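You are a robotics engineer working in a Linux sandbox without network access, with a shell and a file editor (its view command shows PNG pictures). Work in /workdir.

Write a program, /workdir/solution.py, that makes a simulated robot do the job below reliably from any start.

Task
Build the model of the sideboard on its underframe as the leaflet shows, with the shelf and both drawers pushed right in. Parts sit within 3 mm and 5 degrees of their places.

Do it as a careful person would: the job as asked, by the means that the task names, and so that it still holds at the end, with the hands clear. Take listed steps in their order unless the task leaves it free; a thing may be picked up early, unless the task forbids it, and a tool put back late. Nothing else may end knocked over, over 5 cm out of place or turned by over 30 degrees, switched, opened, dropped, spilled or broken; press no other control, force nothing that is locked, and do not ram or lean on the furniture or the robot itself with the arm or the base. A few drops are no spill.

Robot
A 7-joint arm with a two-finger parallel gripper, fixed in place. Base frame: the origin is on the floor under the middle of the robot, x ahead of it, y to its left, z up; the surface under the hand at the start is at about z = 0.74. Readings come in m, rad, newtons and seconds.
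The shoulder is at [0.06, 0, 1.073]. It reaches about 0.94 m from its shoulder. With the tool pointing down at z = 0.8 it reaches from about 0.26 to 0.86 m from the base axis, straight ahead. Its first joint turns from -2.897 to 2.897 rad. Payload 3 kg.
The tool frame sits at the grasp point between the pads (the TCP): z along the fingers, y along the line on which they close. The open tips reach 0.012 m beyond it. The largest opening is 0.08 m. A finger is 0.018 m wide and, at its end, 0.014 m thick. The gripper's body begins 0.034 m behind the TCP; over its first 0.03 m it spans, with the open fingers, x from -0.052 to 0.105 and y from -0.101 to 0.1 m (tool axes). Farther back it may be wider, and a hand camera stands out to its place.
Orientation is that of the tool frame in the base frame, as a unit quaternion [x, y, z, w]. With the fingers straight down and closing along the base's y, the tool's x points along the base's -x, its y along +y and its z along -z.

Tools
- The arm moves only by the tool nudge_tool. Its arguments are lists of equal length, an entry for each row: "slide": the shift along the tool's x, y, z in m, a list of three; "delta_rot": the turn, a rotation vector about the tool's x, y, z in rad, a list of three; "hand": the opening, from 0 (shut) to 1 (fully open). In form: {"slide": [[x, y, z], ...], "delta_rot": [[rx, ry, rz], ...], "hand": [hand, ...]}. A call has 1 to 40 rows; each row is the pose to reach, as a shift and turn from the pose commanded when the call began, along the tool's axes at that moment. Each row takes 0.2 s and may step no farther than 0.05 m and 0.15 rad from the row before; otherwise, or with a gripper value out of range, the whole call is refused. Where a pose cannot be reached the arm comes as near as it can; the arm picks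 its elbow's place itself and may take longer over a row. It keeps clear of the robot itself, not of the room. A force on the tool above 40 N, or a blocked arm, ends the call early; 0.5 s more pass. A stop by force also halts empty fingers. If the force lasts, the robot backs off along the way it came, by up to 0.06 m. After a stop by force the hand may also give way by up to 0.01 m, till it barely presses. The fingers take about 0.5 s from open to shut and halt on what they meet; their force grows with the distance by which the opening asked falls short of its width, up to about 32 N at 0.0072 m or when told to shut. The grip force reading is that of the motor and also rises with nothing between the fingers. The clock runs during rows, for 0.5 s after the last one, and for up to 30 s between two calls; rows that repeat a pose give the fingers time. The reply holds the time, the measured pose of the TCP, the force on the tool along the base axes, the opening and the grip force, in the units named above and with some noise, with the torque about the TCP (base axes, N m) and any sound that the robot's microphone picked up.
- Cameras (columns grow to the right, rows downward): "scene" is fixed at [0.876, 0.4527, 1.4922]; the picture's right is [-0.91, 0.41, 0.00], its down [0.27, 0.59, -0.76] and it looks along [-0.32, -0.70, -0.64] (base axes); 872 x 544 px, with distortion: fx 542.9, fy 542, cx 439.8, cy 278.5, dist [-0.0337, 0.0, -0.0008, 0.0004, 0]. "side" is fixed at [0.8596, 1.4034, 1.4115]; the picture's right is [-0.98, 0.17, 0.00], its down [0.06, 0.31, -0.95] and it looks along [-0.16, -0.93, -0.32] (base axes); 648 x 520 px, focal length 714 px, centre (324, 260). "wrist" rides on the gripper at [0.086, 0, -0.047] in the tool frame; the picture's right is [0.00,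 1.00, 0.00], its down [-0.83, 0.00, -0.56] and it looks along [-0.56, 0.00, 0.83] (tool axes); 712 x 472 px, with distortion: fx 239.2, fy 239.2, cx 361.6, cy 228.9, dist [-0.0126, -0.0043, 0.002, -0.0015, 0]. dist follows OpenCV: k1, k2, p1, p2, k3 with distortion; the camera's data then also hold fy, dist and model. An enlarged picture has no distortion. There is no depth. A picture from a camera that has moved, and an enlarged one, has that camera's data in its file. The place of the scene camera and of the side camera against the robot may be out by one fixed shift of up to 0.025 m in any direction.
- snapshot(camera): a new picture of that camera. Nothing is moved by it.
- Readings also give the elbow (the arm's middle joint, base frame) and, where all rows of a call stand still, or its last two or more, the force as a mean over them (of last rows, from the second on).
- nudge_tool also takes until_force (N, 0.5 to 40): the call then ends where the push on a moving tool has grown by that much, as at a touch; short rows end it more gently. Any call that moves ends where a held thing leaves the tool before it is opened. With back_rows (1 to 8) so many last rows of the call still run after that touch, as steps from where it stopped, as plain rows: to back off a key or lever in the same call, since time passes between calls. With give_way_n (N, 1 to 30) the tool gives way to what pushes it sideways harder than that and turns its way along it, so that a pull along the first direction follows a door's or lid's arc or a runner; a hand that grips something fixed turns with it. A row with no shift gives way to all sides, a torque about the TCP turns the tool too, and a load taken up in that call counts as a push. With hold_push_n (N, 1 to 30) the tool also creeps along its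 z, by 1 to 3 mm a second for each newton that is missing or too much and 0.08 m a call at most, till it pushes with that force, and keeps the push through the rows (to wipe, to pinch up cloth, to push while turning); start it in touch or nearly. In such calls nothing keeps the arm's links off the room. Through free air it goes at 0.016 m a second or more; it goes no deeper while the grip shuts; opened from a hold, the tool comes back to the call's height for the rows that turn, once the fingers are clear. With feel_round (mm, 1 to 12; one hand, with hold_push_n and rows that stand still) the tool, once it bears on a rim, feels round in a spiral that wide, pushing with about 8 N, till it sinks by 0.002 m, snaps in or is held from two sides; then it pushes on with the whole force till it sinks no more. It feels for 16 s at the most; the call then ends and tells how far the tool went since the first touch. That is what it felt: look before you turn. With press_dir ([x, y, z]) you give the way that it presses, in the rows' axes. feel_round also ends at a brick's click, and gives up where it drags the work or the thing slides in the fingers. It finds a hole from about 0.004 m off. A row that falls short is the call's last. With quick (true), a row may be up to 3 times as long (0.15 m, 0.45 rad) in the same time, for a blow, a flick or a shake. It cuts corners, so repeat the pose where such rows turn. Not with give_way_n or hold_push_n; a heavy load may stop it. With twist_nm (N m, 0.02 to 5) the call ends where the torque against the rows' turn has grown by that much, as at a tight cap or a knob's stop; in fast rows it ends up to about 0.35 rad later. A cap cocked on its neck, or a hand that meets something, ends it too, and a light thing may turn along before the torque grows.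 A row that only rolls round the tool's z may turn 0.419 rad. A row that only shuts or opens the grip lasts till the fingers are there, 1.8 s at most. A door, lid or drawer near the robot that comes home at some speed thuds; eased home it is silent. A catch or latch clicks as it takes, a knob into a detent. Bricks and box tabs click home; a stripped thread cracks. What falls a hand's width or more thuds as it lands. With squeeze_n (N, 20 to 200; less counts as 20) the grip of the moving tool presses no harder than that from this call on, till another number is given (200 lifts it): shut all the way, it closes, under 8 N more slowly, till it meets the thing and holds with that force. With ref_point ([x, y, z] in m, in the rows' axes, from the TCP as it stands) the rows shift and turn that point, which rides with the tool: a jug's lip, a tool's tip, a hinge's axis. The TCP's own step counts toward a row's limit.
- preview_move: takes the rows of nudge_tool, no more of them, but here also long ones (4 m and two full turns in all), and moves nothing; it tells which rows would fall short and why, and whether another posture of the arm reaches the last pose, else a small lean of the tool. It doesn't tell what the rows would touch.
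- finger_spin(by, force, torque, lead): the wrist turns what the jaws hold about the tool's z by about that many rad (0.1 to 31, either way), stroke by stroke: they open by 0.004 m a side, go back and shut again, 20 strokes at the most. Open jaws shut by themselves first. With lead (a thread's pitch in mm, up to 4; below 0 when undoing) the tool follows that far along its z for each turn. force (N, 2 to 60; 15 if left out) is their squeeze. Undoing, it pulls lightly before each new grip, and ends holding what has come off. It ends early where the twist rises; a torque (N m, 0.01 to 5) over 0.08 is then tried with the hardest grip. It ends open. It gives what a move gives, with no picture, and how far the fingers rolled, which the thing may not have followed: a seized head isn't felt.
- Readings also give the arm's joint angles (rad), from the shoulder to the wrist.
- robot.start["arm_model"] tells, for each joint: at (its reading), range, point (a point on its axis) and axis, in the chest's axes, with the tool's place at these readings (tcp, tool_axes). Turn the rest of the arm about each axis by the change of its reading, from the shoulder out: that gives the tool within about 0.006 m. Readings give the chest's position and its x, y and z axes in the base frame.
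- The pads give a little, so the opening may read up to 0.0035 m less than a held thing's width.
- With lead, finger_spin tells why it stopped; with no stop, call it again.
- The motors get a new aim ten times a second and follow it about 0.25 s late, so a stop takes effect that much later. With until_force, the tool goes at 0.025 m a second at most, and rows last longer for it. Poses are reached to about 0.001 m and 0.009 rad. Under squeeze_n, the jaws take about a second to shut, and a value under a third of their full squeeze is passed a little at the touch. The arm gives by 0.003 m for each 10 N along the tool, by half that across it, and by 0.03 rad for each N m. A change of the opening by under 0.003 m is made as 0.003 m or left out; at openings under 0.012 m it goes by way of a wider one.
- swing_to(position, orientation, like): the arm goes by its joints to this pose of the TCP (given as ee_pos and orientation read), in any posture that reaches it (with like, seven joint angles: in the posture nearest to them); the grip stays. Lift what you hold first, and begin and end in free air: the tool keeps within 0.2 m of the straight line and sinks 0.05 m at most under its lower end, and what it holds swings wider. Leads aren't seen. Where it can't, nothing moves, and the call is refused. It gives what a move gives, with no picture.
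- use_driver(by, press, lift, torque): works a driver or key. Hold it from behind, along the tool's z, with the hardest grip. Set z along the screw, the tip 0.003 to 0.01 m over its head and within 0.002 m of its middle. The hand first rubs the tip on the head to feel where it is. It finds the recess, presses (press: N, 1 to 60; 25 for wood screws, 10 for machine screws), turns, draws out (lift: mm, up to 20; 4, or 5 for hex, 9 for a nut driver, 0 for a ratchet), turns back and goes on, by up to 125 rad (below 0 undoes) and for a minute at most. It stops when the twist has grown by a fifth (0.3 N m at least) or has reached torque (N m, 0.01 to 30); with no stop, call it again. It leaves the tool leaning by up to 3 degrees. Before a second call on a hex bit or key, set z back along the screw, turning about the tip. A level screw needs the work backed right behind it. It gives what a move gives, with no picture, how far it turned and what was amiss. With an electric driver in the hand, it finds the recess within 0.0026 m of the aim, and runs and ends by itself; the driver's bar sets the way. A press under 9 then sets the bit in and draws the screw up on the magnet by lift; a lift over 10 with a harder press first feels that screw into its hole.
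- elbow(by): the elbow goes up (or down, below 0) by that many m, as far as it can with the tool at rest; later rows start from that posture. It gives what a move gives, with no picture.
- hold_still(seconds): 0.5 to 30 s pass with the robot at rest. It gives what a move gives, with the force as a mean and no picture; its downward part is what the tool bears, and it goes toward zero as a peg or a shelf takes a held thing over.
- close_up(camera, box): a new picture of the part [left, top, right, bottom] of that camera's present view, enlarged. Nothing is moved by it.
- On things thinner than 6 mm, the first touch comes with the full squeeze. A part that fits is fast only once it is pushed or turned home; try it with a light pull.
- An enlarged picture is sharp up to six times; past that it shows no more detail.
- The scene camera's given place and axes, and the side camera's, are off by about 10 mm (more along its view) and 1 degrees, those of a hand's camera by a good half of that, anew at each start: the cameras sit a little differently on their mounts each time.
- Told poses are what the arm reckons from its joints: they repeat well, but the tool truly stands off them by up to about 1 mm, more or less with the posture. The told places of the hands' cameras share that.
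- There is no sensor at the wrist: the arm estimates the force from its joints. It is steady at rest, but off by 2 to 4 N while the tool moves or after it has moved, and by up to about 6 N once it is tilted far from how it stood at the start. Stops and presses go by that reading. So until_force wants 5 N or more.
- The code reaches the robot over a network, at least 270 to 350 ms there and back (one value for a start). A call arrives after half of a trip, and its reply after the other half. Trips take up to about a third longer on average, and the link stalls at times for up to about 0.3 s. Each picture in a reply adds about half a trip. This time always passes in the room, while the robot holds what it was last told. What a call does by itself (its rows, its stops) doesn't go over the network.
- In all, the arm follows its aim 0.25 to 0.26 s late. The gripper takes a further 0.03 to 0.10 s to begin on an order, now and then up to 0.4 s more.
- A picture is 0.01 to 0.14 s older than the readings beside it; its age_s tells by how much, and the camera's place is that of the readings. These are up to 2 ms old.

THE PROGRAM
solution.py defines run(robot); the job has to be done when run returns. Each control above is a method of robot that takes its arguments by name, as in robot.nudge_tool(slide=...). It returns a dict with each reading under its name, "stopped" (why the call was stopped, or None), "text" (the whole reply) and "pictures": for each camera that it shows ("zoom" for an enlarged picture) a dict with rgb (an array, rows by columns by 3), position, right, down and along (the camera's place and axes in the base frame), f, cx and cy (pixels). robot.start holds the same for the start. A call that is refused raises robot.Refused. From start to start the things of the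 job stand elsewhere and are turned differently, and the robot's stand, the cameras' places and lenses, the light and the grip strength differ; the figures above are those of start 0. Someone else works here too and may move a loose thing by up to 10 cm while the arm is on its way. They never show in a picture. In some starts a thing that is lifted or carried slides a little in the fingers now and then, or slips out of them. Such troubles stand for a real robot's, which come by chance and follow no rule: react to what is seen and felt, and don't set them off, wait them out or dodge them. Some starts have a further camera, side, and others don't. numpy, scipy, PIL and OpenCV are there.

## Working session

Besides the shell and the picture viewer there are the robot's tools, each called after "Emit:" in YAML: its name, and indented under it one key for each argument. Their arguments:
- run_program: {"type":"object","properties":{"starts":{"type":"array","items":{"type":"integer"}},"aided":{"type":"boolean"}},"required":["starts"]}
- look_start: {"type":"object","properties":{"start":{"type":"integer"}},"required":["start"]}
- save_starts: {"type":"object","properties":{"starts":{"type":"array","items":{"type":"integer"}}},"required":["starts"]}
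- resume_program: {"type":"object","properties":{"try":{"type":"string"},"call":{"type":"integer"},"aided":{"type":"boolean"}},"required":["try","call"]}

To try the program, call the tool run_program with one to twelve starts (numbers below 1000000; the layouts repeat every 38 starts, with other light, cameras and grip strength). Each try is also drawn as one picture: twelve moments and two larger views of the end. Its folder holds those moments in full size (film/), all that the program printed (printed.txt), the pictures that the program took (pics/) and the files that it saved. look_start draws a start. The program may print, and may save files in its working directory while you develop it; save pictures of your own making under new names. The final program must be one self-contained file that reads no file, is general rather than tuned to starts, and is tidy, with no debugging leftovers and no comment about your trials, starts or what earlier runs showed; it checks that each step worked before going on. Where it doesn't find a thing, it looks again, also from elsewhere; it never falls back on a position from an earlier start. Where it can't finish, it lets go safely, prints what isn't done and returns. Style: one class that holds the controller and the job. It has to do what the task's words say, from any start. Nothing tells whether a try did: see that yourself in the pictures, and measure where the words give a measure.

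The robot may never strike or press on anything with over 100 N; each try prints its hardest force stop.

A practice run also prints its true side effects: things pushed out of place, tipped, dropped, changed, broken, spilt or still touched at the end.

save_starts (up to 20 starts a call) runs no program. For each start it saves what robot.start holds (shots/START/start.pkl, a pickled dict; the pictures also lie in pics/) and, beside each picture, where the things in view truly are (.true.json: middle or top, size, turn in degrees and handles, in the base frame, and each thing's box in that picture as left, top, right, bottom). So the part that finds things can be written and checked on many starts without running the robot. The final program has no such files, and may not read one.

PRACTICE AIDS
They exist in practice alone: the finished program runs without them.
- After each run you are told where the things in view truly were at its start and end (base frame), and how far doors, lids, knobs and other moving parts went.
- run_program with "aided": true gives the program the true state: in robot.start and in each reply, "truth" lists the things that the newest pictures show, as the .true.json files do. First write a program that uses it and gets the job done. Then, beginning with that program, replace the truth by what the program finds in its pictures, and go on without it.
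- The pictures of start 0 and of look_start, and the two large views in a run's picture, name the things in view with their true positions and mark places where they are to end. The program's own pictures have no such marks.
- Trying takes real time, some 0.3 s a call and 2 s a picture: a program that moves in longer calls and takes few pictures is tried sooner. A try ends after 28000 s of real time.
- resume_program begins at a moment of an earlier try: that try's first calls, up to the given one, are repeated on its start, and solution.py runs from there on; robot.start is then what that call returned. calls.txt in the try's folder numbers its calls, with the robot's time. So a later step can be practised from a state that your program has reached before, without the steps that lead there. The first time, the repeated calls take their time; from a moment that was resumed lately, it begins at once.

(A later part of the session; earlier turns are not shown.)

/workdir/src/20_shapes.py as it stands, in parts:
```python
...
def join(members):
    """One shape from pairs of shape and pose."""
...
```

Emit:
run_program:
  starts: [108,109,110,112,113,114,115,116,117,118]

```text
start 108: the program ran to its end; ended at 1144 s after 563 calls; force stops 0; side effects: none; picture: runs/049_start108/film.png
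truly, at the start (base frame, m): model underframe middle [0.61, 0.051, 0.762], turned 66.0 degrees; bottom board middle [0.46, 0.213, 0.746], turned -90.0 degrees; top board middle [0.368, 0.27, 0.746], turned -92.0 degrees; bottom board middle [0.439, -0.164, 0.746], turned 93.0 degrees; top board middle [0.353, -0.155, 0.745], turned -87.0 degrees; upright middle [0.681, 0.411, 0.801], turned 179.0 degrees; upright middle [0.716, 0.41, 0.801], turned 179.0 degrees; grooved upright middle [0.611, 0.413, 0.801], turned 179.0 degrees; grooved upright middle [0.646, 0.412, 0.801], turned 179.0 degrees; upright middle [0.751, 0.409, 0.801], turned 179.0 degrees; wide back panel middle [0.679, -0.359, 0.795], turned -99.0 degrees; narrow back panel middle [0.714, -0.364, 0.795], turned -99.0 degrees; narrow back panel middle [0.748, -0.37, 0.795], turned -99.0 degrees; wide back panel middle [0.783, -0.375, 0.795], turned -99.0 degrees; striped model door middle [0.61, -0.348, 0.795], turned -99.0 degrees; striped model door middle [0.644, -0.354, 0.795], turned -99.0 degrees
truly, at the end (base frame, m): model underframe middle [0.612, 0.052, 0.762], turned 66.0 degrees; bottom board middle [0.592, 0.061, 0.781], turned -114.0 degrees; top board middle [0.592, 0.061, 0.878], turned -114.0 degrees; bottom board middle [0.633, 0.042, 0.781], turned 66.0 degrees; top board middle [0.633, 0.043, 0.878], turned 66.0 degrees; upright middle [0.644, 0.123, 0.83], turned 66.0 degrees; upright middle [0.68, 0.2, 0.83], turned 66.0 degrees; grooved upright middle [0.613, 0.052, 0.83], turned -114.0 degrees; grooved upright middle [0.58, -0.02, 0.83], turned 66.0 degrees; upright middle [0.545, -0.097, 0.83], turned -114.0 degrees; wide back panel middle [0.697, 0.146, 0.828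], turned 66.0 degrees; narrow back panel middle [0.664, 0.071, 0.828], turned 66.0 degrees; narrow back panel middle [0.632, 0.0, 0.828], turned 66.0 degrees; wide back panel middle [0.598, -0.074, 0.828], turned -114.0 degrees; striped model door middle [0.627, 0.177, 0.828], turned 66.0 degrees; striped model door middle [0.527, -0.042, 0.828], turned 65.0 degrees
The sideboard is built.

start 109: the program ran to its end; ended at 1170 s after 610 calls; force stops 0; side effects: none; picture: runs/049_start109/film.png
truly, at the start (base frame, m): model underframe middle [0.479, -0.161, 0.762], turned -95.0 degrees; bottom board middle [0.373, 0.054, 0.746], turned -87.0 degrees; top board middle [0.282, 0.073, 0.746], turned -88.0 degrees; bottom board middle [0.365, -0.329, 0.746], turned 89.0 degrees; top board middle [0.28, -0.327, 0.746], turned -85.0 degrees; upright middle [0.599, 0.215, 0.801], turned 169.0 degrees; upright middle [0.634, 0.208, 0.801], turned 169.0 degrees; grooved upright middle [0.531, 0.228, 0.801], turned 169.0 degrees; grooved upright middle [0.565, 0.221, 0.801], turned 169.0 degrees; upright middle [0.668, 0.201, 0.801], turned 169.0 degrees; wide back panel middle [0.56, -0.549, 0.795], turned -98.0 degrees; narrow back panel middle [0.595, -0.554, 0.795], turned -98.0 degrees; narrow back panel middle [0.63, -0.558, 0.795], turned -98.0 degrees; wide back panel middle [0.665, -0.563, 0.795], turned -98.0 degrees; striped model door middle [0.491, -0.54, 0.795], turned -98.0 degrees; striped model door middle [0.526, -0.544, 0.795], turned -98.0 degrees
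truly, at the end (base frame, m): model underframe middle [0.48, -0.162, 0.762], turned -96.0 degrees; bottom board middle [0.502, -0.164, 0.781], turned 84.0 degrees; top board middle [0.458, -0.16, 0.878], turned 84.0 degrees; bottom board middle [0.458, -0.16, 0.781], turned -96.0 degrees; top board middle [0.503, -0.164, 0.878], turned -96.0 degrees; upright middle [0.488, -0.085, 0.83], turned 84.0 degrees; upright middle [0.496, 0.0, 0.83], turned 84.0 degrees; grooved upright middle [0.48, -0.162, 0.83], turned -96.0 degrees; grooved upright middle [0.472, -0.24, 0.83], turned 84.0 degrees; upright middle [0.464, -0.324, 0.83], turned 84.0 degrees; wide back panel middle [0.531, -0.046, 0.828], turned 84.0 degrees; narrow back panel middle [0.522, -0.127, 0.828], turned -96.0 degrees; narrow back panel middle [0.515, -0.204, 0.828], turned -96.0 degrees; wide back panel middle [0.506, -0.286, 0.828], turned -96.0 degrees; striped model door middle [0.454, -0.038, 0.828], turned 84.0 degrees; striped model door middle [0.429, -0.278, 0.828], turned -95.0 degrees
The sideboard is built.

start 110: the program ran to its end; ended at 1299 s after 604 calls; force stops 0; side effects: none; picture: runs/049_start110/film.png
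truly, at the start (base frame, m): model underframe middle [0.564, 0.037, 0.762], turned -64.0 degrees; bottom board middle [0.421, 0.23, 0.746], turned -90.0 degrees; top board middle [0.338, 0.25, 0.746], turned -93.0 degrees; bottom board middle [0.414, -0.175, 0.746], turned 89.0 degrees; top board middle [0.329, -0.153, 0.746], turned -87.0 degrees; upright middle [0.588, 0.466, 0.801], turned 174.0 degrees; upright middle [0.622, 0.462, 0.801], turned 174.0 degrees; grooved upright middle [0.518, 0.474, 0.801], turned 174.0 degrees; grooved upright middle [0.553, 0.47, 0.801], turned 174.0 degrees; upright middle [0.657, 0.458, 0.801], turned 174.0 degrees; wide back panel middle [0.651, -0.348, 0.795], turned -101.0 degrees; narrow back panel middle [0.686, -0.355, 0.795], turned -101.0 degrees; narrow back panel middle [0.72, -0.362, 0.795], turned -101.0 degrees; wide back panel middle [0.754, -0.369, 0.795], turned -101.0 degrees; striped model door middle [0.583, -0.335, 0.795], turned -101.0 degrees; striped model door middle [0.617, -0.341, 0.795], turned -101.0 degrees
truly, at the end (base frame, m): model underframe middle [0.565, 0.036, 0.762], turned -64.0 degrees; bottom board middle [0.545, 0.027, 0.781], turned -64.0 degrees; top board middle [0.546, 0.027, 0.878], turned 116.0 degrees; bottom board middle [0.586, 0.047, 0.781], turned 116.0 degrees; top board middle [0.586, 0.047, 0.878], turned -64.0 degrees; upright middle [0.531, 0.107, 0.83], turned -64.0 degrees; upright middle [0.494, 0.183, 0.83], turned 116.0 degrees; grooved upright middle [0.566, 0.037, 0.83], turned -64.0 degrees; grooved upright middle [0.6, -0.033, 0.83], turned 116.0 degrees; upright middle [0.637, -0.11, 0.83], turned 116.0 degrees; wide back panel middle [0.547,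 0.162, 0.828], turned -64.0 degrees; narrow back panel middle [0.583, 0.089, 0.828], turned -64.0 degrees; narrow back panel middle [0.618, 0.019, 0.828], turned -64.0 degrees; wide back panel middle [0.653, -0.054, 0.828], turned -64.0 degrees; striped model door middle [0.478, 0.128, 0.828], turned -64.0 degrees; striped model door middle [0.584, -0.089, 0.828], turned -64.0 degrees
The sideboard is built.

start 112: the program ran to its end; ended at 1076 s after 520 calls; force stops 0; side effects: none; picture: runs/049_start112/film.png
truly, at the start (base frame, m): model underframe middle [0.563, 0.086, 0.762], turned -103.0 degrees; bottom board middle [0.419, 0.272, 0.746], turned -92.0 degrees; top board middle [0.346, 0.29, 0.746], turned -91.0 degrees; bottom board middle [0.403, -0.167, 0.746], turned 90.0 degrees; top board middle [0.322, -0.181, 0.746], turned -93.0 degrees; upright middle [0.562, 0.458, 0.801], turned 169.0 degrees; upright middle [0.597, 0.451, 0.801], turned 169.0 degrees; grooved upright middle [0.494, 0.472, 0.801], turned 169.0 degrees; grooved upright middle [0.528, 0.465, 0.801], turned 169.0 degrees; upright middle [0.631, 0.444, 0.801], turned 169.0 degrees; wide back panel middle [0.675, -0.244, 0.795], turned -97.0 degrees; narrow back panel middle [0.709, -0.248, 0.795], turned -97.0 degrees; narrow back panel middle [0.744, -0.252, 0.795], turned -97.0 degrees; wide back panel middle [0.779, -0.256, 0.795], turned -97.0 degrees; striped model door middle [0.605, -0.236, 0.795], turned -97.0 degrees; striped model door middle [0.64, -0.24, 0.795], turned -97.0 degrees
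truly, at the end (base frame, m): model underframe middle [0.565, 0.088, 0.762], turned -103.0 degrees; bottom board middle [0.544, 0.094, 0.781], turned -103.0 degrees; top board middle [0.544, 0.093, 0.878], turned -103.0 degrees; bottom board middle [0.588, 0.083, 0.781], turned 77.0 degrees; top board middle [0.588, 0.083, 0.878], turned 77.0 degrees; upright middle [0.584, 0.164, 0.83], turned 77.0 degrees; upright middle [0.603, 0.247, 0.83], turned 77.0 degrees; grooved upright middle [0.566, 0.089, 0.83], turned -104.0 degrees; grooved upright middle [0.548, 0.012, 0.83], turned 77.0 degrees; upright middle [0.528, -0.07, 0.83], turned 77.0 degrees; wide back panel middle [0.632, 0.197, 0.828], turned 77.0 degrees; narrow back panel middle [0.612, 0.117, 0.828], turned 77.0 degrees; narrow back panel middle [0.595, 0.042, 0.828], turned 77.0 degrees; wide back panel middle [0.576, -0.038, 0.828], turned 77.0 degrees; striped model door middle [0.556, 0.215, 0.828], turned 76.0 degrees; striped model door middle [0.5, -0.02, 0.828], turned 77.0 degrees
Stopped: the arm doesn't get to where it has to be. Not done: upper drawer.

start 113: the program ran to its end; ended at 1074 s after 522 calls; force stops 0; side effects: none; picture: runs/049_start113/film.png
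truly, at the start (base frame, m): model underframe middle [0.392, 0.423, 0.762], turned -38.0 degrees; bottom board middle [0.152, 0.522, 0.746], turned -45.0 degrees; top board middle [0.098, 0.439, 0.746], turned -51.0 degrees; bottom board middle [0.415, 0.223, 0.746], turned 135.0 degrees; top board middle [0.39, 0.136, 0.746], turned -47.0 degrees; upright middle [0.13, 0.746, 0.801], turned -143.0 degrees; upright middle [0.158, 0.767, 0.801], turned -143.0 degrees; grooved upright middle [0.074, 0.704, 0.801], turned -143.0 degrees; grooved upright middle [0.102, 0.725, 0.801], turned -143.0 degrees; upright middle [0.186, 0.789, 0.801], turned -143.0 degrees; wide back panel middle [0.733, 0.25, 0.795], turned -55.0 degrees; narrow back panel middle [0.761, 0.269, 0.795], turned -55.0 degrees; narrow back panel middle [0.79, 0.289, 0.795], turned -55.0 degrees; wide back panel middle [0.819, 0.309, 0.795], turned -55.0 degrees; striped model door middle [0.675, 0.21, 0.795], turned -55.0 degrees; striped model door middle [0.704, 0.23, 0.795], turned -55.0 degrees
truly, at the end (base frame, m): model underframe middle [0.394, 0.424, 0.762], turned -38.0 degrees; bottom board middle [0.381, 0.406, 0.781], turned -38.0 degrees; top board middle [0.381, 0.406, 0.878], turned 142.0 degrees; bottom board middle [0.408, 0.442, 0.781], turned 142.0 degrees; top board middle [0.409, 0.442, 0.878], turned -38.0 degrees; upright middle [0.333, 0.472, 0.83], turned 142.0 degrees; upright middle [0.266, 0.524, 0.83], turned 142.0 degrees; grooved upright middle [0.395, 0.425, 0.83], turned -38.0 degrees; grooved upright middle [0.456, 0.376, 0.83], turned 142.0 degrees; upright middle [0.523, 0.324, 0.83], turned 142.0 degrees; wide back panel middle [0.324, 0.529, 0.828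], turned 142.0 degrees; narrow back panel middle [0.388, 0.479, 0.828], turned 142.0 degrees; narrow back panel middle [0.45, 0.431, 0.828], turned -38.0 degrees; wide back panel middle [0.514, 0.38, 0.828], turned 142.0 degrees; striped model door middle [0.276, 0.468, 0.828], turned 142.0 degrees; striped model door middle [0.466, 0.319, 0.828], turned -38.0 degrees
The sideboard is built.

start 114: the program ran to its end; ended at 1290 s after 647 calls; force stops 0; side effects: none; picture: runs/049_start114/film.png
truly, at the start (base frame, m): model underframe middle [0.464, -0.271, 0.762], turned 49.0 degrees; bottom board middle [0.548, -0.023, 0.746], turned -136.0 degrees; top board middle [0.483, 0.018, 0.746], turned -137.0 degrees; bottom board middle [0.23, -0.359, 0.746], turned 48.0 degrees; top board middle [0.189, -0.275, 0.746], turned -132.0 degrees; upright middle [0.835, -0.076, 0.801], turned 156.0 degrees; upright middle [0.867, -0.09, 0.801], turned 156.0 degrees; grooved upright middle [0.771, -0.048, 0.801], turned 156.0 degrees; grooved upright middle [0.803, -0.062, 0.801], turned 156.0 degrees; upright middle [0.899, -0.105, 0.801], turned 156.0 degrees; wide back panel middle [0.269, -0.612, 0.795], turned -157.0 degrees; narrow back panel middle [0.282, -0.644, 0.795], turned -157.0 degrees; narrow back panel middle [0.296, -0.676, 0.795], turned -157.0 degrees; wide back panel middle [0.31, -0.708, 0.795], turned -157.0 degrees; striped model door middle [0.241, -0.547, 0.795], turned -157.0 degrees; striped model door middle [0.255, -0.58, 0.795], turned -157.0 degrees
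truly, at the end (base frame, m): model underframe middle [0.464, -0.272, 0.762], turned 49.0 degrees; bottom board middle [0.447, -0.258, 0.781], turned -131.0 degrees; top board middle [0.447, -0.258, 0.878], turned -131.0 degrees; bottom board middle [0.481, -0.287, 0.781], turned 49.0 degrees; top board middle [0.481, -0.288, 0.878], turned 49.0 degrees; upright middle [0.515, -0.214, 0.83], turned 49.0 degrees; upright middle [0.57, -0.149, 0.83], turned -131.0 degrees; grooved upright middle [0.464, -0.273, 0.83], turned -131.0 degrees; grooved upright middle [0.413, -0.332, 0.83], turned 49.0 degrees; upright middle [0.357, -0.396, 0.83], turned -131.0 degrees; wide back panel middle [0.572, -0.207, 0.828], turned 49.0 degrees; narrow back panel middle [0.518, -0.268, 0.828], turned 49.0 degrees; narrow back panel middle [0.468, -0.328, 0.828], turned 49.0 degrees; wide back panel middle [0.414, -0.389, 0.828], turned -131.0 degrees; striped model door middle [0.513, -0.156, 0.828], turned 49.0 degrees; striped model door middle [0.356, -0.339, 0.828], turned -131.0 degrees
The sideboard is built.

start 115: the program ran to its end; ended at 1069 s after 553 calls; force stops 0; side effects: none; picture: runs/049_start115/film.png
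truly, at the start (base frame, m): model underframe middle [0.552, -0.007, 0.762], turned -87.0 degrees; bottom board middle [0.41, 0.226, 0.746], turned -92.0 degrees; top board middle [0.34, 0.195, 0.746], turned -90.0 degrees; bottom board middle [0.42, -0.233, 0.746], turned 86.0 degrees; top board middle [0.315, -0.184, 0.745], turned 83.0 degrees; upright middle [0.555, 0.395, 0.801], turned 174.0 degrees; upright middle [0.59, 0.391, 0.801], turned 174.0 degrees; grooved upright middle [0.485, 0.402, 0.801], turned 174.0 degrees; grooved upright middle [0.52, 0.398, 0.801], turned 174.0 degrees; upright middle [0.625, 0.388, 0.801], turned 174.0 degrees; wide back panel middle [0.603, -0.383, 0.795], turned -101.0 degrees; narrow back panel middle [0.637, -0.389, 0.795], turned -101.0 degrees; narrow back panel middle [0.672, -0.396, 0.795], turned -101.0 degrees; wide back panel middle [0.706, -0.403, 0.795], turned -101.0 degrees; striped model door middle [0.534, -0.37, 0.795], turned -101.0 degrees; striped model door middle [0.568, -0.376, 0.795], turned -101.0 degrees
truly, at the end (base frame, m): model underframe middle [0.552, -0.007, 0.762], turned -87.0 degrees; bottom board middle [0.575, -0.006, 0.781], turned 93.0 degrees; top board middle [0.53, -0.008, 0.878], turned 93.0 degrees; bottom board middle [0.53, -0.008, 0.781], turned -87.0 degrees; top board middle [0.575, -0.006, 0.878], turned 93.0 degrees; upright middle [0.548, 0.071, 0.83], turned 93.0 degrees; upright middle [0.544, 0.155, 0.83], turned 93.0 degrees; grooved upright middle [0.552, -0.007, 0.83], turned -87.0 degrees; grooved upright middle [0.557, -0.085, 0.83], turned 93.0 degrees; upright middle [0.561, -0.17, 0.83], turned 93.0 degrees; wide back panel middle [0.585, 0.115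, 0.828], turned 93.0 degrees; narrow back panel middle [0.589, 0.034, 0.828], turned 93.0 degrees; narrow back panel middle [0.594, -0.044, 0.828], turned -87.0 degrees; wide back panel middle [0.597, -0.125, 0.828], turned -87.0 degrees; striped model door middle [0.508, 0.111, 0.828], turned 93.0 degrees; striped model door middle [0.52, -0.129, 0.828], turned -87.0 degrees
The sideboard is built.

start 116: the program ran to its end; ended at 1034 s after 492 calls; force stops 0; side effects: none; picture: runs/049_start116/film.png
truly, at the start (base frame, m): model underframe middle [0.648, 0.061, 0.762], turned -114.0 degrees; bottom board middle [0.472, 0.245, 0.745], turned 85.0 degrees; top board middle [0.376, 0.231, 0.746], turned -94.0 degrees; bottom board middle [0.459, -0.133, 0.746], turned 92.0 degrees; top board middle [0.376, -0.153, 0.746], turned -87.0 degrees; upright middle [0.688, 0.419, 0.801], turned 179.0 degrees; upright middle [0.723, 0.418, 0.801], turned 179.0 degrees; grooved upright middle [0.618, 0.421, 0.801], turned 179.0 degrees; grooved upright middle [0.653, 0.42, 0.801], turned 179.0 degrees; upright middle [0.758, 0.418, 0.801], turned 179.0 degrees; wide back panel middle [0.721, -0.312, 0.795], turned -98.0 degrees; narrow back panel middle [0.756, -0.318, 0.795], turned -98.0 degrees; narrow back panel middle [0.79, -0.323, 0.795], turned -98.0 degrees; wide back panel middle [0.825, -0.328, 0.795], turned -98.0 degrees; striped model door middle [0.652, -0.302, 0.795], turned -98.0 degrees; striped model door middle [0.687, -0.307, 0.795], turned -98.0 degrees
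truly, at the end (base frame, m): model underframe middle [0.649, 0.061, 0.762], turned -115.0 degrees; bottom board middle [0.628, 0.07, 0.781], turned -115.0 degrees; top board middle [0.628, 0.07, 0.878], turned -115.0 degrees; bottom board middle [0.669, 0.052, 0.781], turned 65.0 degrees; top board middle [0.67, 0.051, 0.878], turned 65.0 degrees; upright middle [0.682, 0.132, 0.83], turned 66.0 degrees; upright middle [0.717, 0.209, 0.83], turned 65.0 degrees; grooved upright middle [0.649, 0.061, 0.83], turned -115.0 degrees; grooved upright middle [0.616, -0.01, 0.83], turned 66.0 degrees; upright middle [0.581, -0.087, 0.83], turned -114.0 degrees; wide back panel middle [0.734, 0.155, 0.828], turned 65.0 degrees; narrow back panel middle [0.7, 0.08, 0.828], turned 65.0 degrees; narrow back panel middle [0.668, 0.009, 0.828], turned 65.0 degrees; wide back panel middle [0.633, -0.065, 0.828], turned -115.0 degrees; striped model door middle [0.664, 0.186, 0.828], turned 65.0 degrees; striped model door middle [0.563, -0.033, 0.828], turned 65.0 degrees
The sideboard is built.

start 117: the program ran to its end; ended at 1045 s after 533 calls; force stops 0; side effects: none; picture: runs/049_start117/film.png
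truly, at the start (base frame, m): model underframe middle [0.488, -0.277, 0.762], turned -139.0 degrees; bottom board middle [0.543, -0.05, 0.746], turned -136.0 degrees; top board middle [0.478, -0.001, 0.746], turned -138.0 degrees; bottom board middle [0.257, -0.359, 0.746], turned 45.0 degrees; top board middle [0.169, -0.291, 0.746], turned -136.0 degrees; upright middle [0.777, 0.004, 0.801], turned 130.0 degrees; upright middle [0.799, -0.022, 0.801], turned 130.0 degrees; grooved upright middle [0.732, 0.058, 0.801], turned 130.0 degrees; grooved upright middle [0.754, 0.031, 0.801], turned 130.0 degrees; upright middle [0.822, -0.049, 0.801], turned 130.0 degrees; wide back panel middle [0.297, -0.631, 0.795], turned -129.0 degrees; narrow back panel middle [0.324, -0.653, 0.795], turned -129.0 degrees; narrow back panel middle [0.351, -0.675, 0.795], turned -129.0 degrees; wide back panel middle [0.379, -0.697, 0.795], turned -129.0 degrees; striped model door middle [0.242, -0.587, 0.795], turned -129.0 degrees; striped model door middle [0.269, -0.609, 0.795], turned -129.0 degrees
truly, at the end (base frame, m): model underframe middle [0.488, -0.277, 0.762], turned -139.0 degrees; bottom board middle [0.474, -0.26, 0.781], turned -139.0 degrees; top board middle [0.474, -0.26, 0.878], turned -139.0 degrees; bottom board middle [0.503, -0.294, 0.781], turned 41.0 degrees; top board middle [0.504, -0.295, 0.878], turned 41.0 degrees; upright middle [0.548, -0.226, 0.83], turned 41.0 degrees; upright middle [0.612, -0.17, 0.83], turned 41.0 degrees; grooved upright middle [0.489, -0.277, 0.83], turned -139.0 degrees; grooved upright middle [0.429, -0.329, 0.83], turned 41.0 degrees; upright middle [0.365, -0.384, 0.83], turned 41.0 degrees; wide back panel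 middle [0.605, -0.228, 0.828], turned 41.0 degrees; narrow back panel middle [0.544, -0.281, 0.828], turned 41.0 degrees; narrow back panel middle [0.485, -0.333, 0.828], turned 41.0 degrees; wide back panel middle [0.422, -0.385, 0.828], turned 41.0 degrees; striped model door middle [0.554, -0.169, 0.828], turned 41.0 degrees; striped model door middle [0.372, -0.327, 0.828], turned 41.0 degrees
The sideboard is built.

start 118: the program ran to its end; ended at 1297 s after 646 calls; force stops 0; side effects: none; picture: runs/049_start118/film.png
truly, at the start (base frame, m): model underframe middle [0.443, 0.48, 0.762], turned 140.0 degrees; bottom board middle [0.166, 0.49, 0.746], turned -48.0 degrees; top board middle [0.094, 0.455, 0.746], turned -47.0 degrees; bottom board middle [0.437, 0.237, 0.746], turned 141.0 degrees; top board middle [0.38, 0.161, 0.746], turned -41.0 degrees; upright middle [0.178, 0.76, 0.801], turned -123.0 degrees; upright middle [0.198, 0.789, 0.801], turned -123.0 degrees; grooved upright middle [0.14, 0.701, 0.801], turned -123.0 degrees; grooved upright middle [0.159, 0.73, 0.801], turned -123.0 degrees; upright middle [0.217, 0.818, 0.801], turned -123.0 degrees; wide back panel middle [0.742, 0.244, 0.795], turned -39.0 degrees; narrow back panel middle [0.764, 0.271, 0.795], turned -39.0 degrees; narrow back panel middle [0.786, 0.298, 0.795], turned -39.0 degrees; wide back panel middle [0.808, 0.325, 0.795], turned -39.0 degrees; striped model door middle [0.698, 0.189, 0.795], turned -39.0 degrees; striped model door middle [0.72, 0.216, 0.795], turned -39.0 degrees
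truly, at the end (base frame, m): model underframe middle [0.445, 0.479, 0.762], turned 140.0 degrees; bottom board middle [0.43, 0.462, 0.781], turned -40.0 degrees; top board middle [0.431, 0.462, 0.878], turned -40.0 degrees; bottom board middle [0.459, 0.497, 0.781], turned 140.0 degrees; top board middle [0.459, 0.497, 0.878], turned 140.0 degrees; upright middle [0.385, 0.529, 0.83], turned 141.0 degrees; upright middle [0.319, 0.583, 0.83], turned -39.0 degrees; grooved upright middle [0.445, 0.48, 0.83], turned -40.0 degrees; grooved upright middle [0.505, 0.429, 0.83], turned 140.0 degrees; upright middle [0.57, 0.375, 0.83], turned -40.0 degrees; wide back panel middle [0.377, 0.586, 0.828], turned 140.0 degrees; narrow back panel middle [0.439, 0.534, 0.828], turned 140.0 degrees; narrow back panel middle [0.5, 0.485, 0.828], turned -40.0 degrees; wide back panel middle [0.562, 0.432, 0.828], turned 140.0 degrees; striped model door middle [0.328, 0.526, 0.828], turned 140.0 degrees; striped model door middle [0.513, 0.372, 0.828], turned -40.0 degrees
The sideboard is built.
```

```bash
cd /workdir && cmp solution.py old/final_049.py && cmp solution.py runs/049_start108/solution.py && python3 - <<'E'
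from PIL import Image, ImageDraw
import glob
S=[108,109,110,112,113,114,115,116,117,118]
M=Image.new('RGB',(1800,4*330)); Z=Image.new('RGB',(1800,4*330))
for i,s in enumerate(S):
    fs=sorted(glob.glob(f'runs/049_start{s}/pics/*_wrist.png'),key=lambda f:int(f.split('/')[-1].split('_')[0]))
    m=Image.open(fs[-1]).convert('RGB').crop((56,40,656,370)); ImageDraw.Draw(m).text((4,4),f'{s} {fs[-1].split("/")[-1]}',fill='red'); M.paste(m,((i%3)*600,(i//3)*330))
    zs=sorted(glob.glob(f'runs/049_start{s}/pics/*_zoom.png'),key=lambda f:int(f.split('/')[-1].split('_')[0]))
    z=Image.open(zs[-1]).convert('RGB'); z.thumbnail((600,330)); ImageDraw.Draw(z).text((4,4),f'{s} {zs[-1].split("/")[-1]}',fill='red'); Z.paste(z,((i%3)*600,(i//3)*330))
    import re
    n=len(open(f'runs/049_start{s}/calls.txt').read().split('snapshot'))-1
    print(s,n)
m=Image.open(sorted(glob.glob('runs/049_start112/film/*.png'))[-1]).convert('RGB'); m.thumbnail((600,330)); M.paste(m,(600,990))
M.save('/tmp/end49.png'); Z.save('/tmp/zoom49.png')
E
```

```text
108 116
109 106
110 133
112 98
113 106
114 125
115 113
116 103
117 103
118 134
```

View /tmp/end49.png

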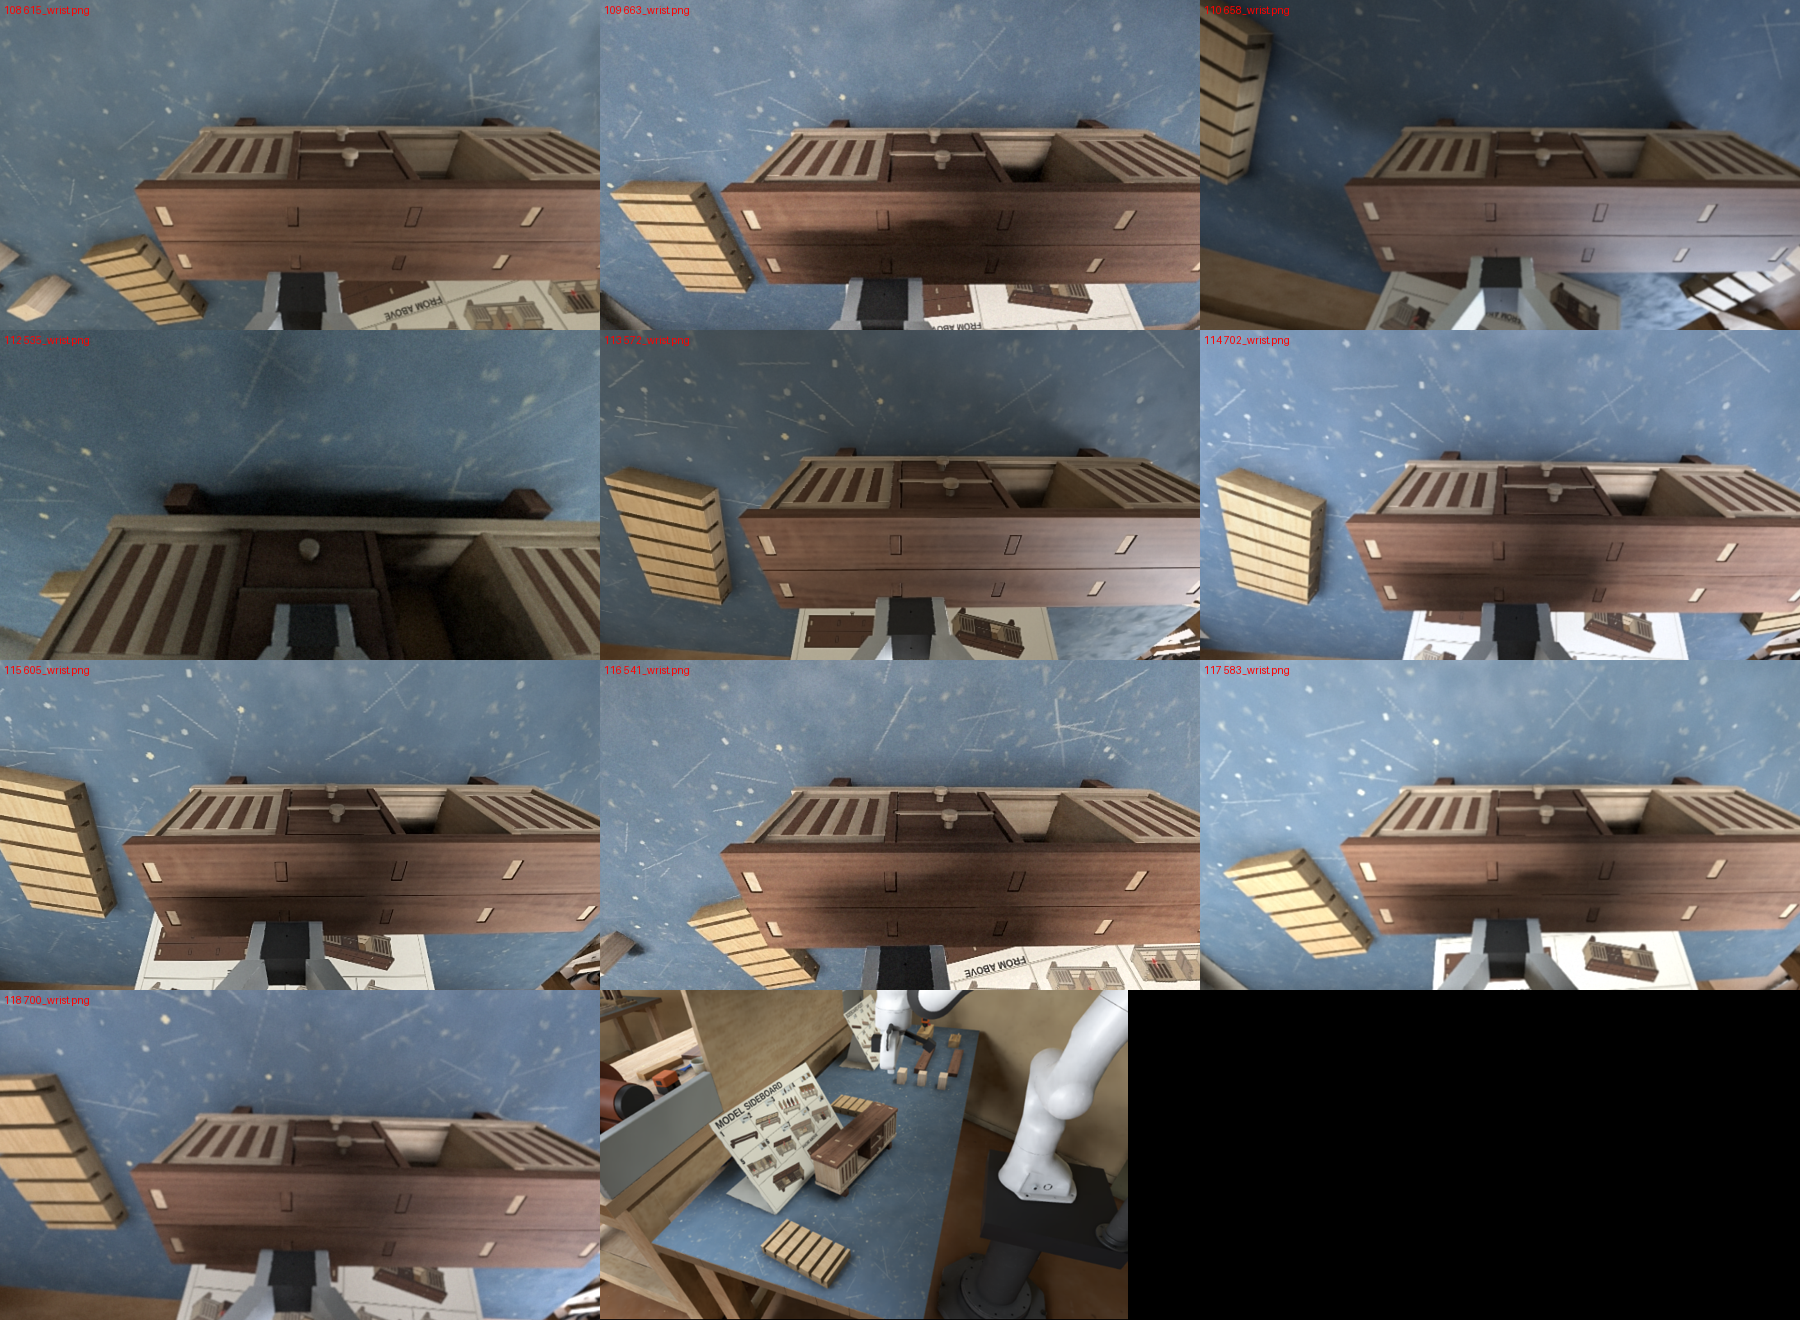

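View /tmp/zoom49.png

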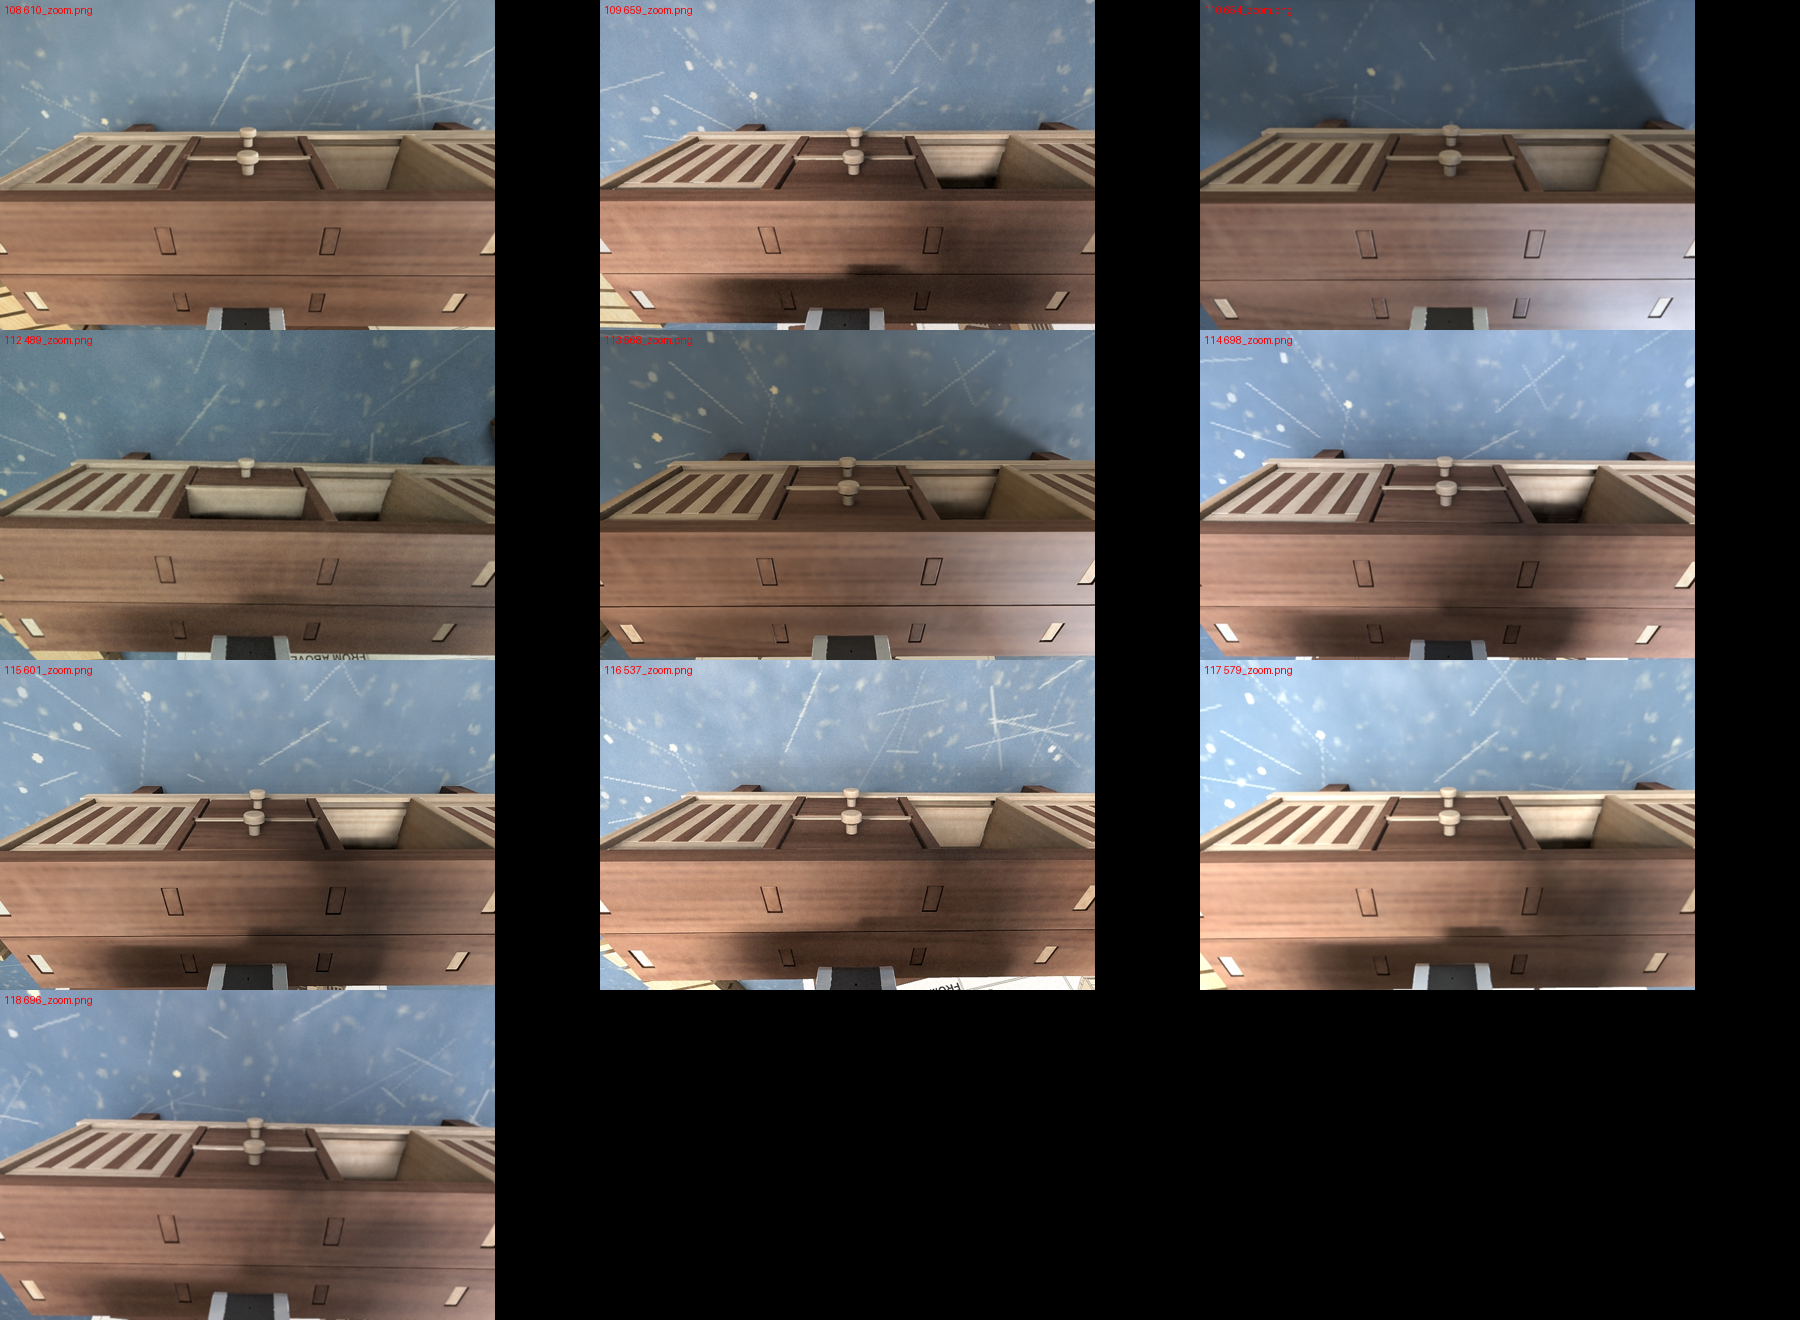

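```bash
cd /workdir && timeout 30 python3 - <<'E'
import glob,json
for s in [108,109,110,112,113,114,115,116,117,118]:
    fs=sorted(glob.glob(f'runs/049_start{s}/pics/*_wrist.json'),key=lambda f:int(f.split('/')[-1].split('_')[0]))[9:]
    z=''.join('x' if abs(json.load(open(f))['position'][2]-1.077)<0.003 else '.' for f in fs)
    print(s,'search tours',z.count('xxx'))
E
```

```text
108 search tours 3
109 search tours 0
110 search tours 6
112 search tours 0
113 search tours 0
114 search tours 2
115 search tours 1
116 search tours 0
117 search tours 0
118 search tours 4
```

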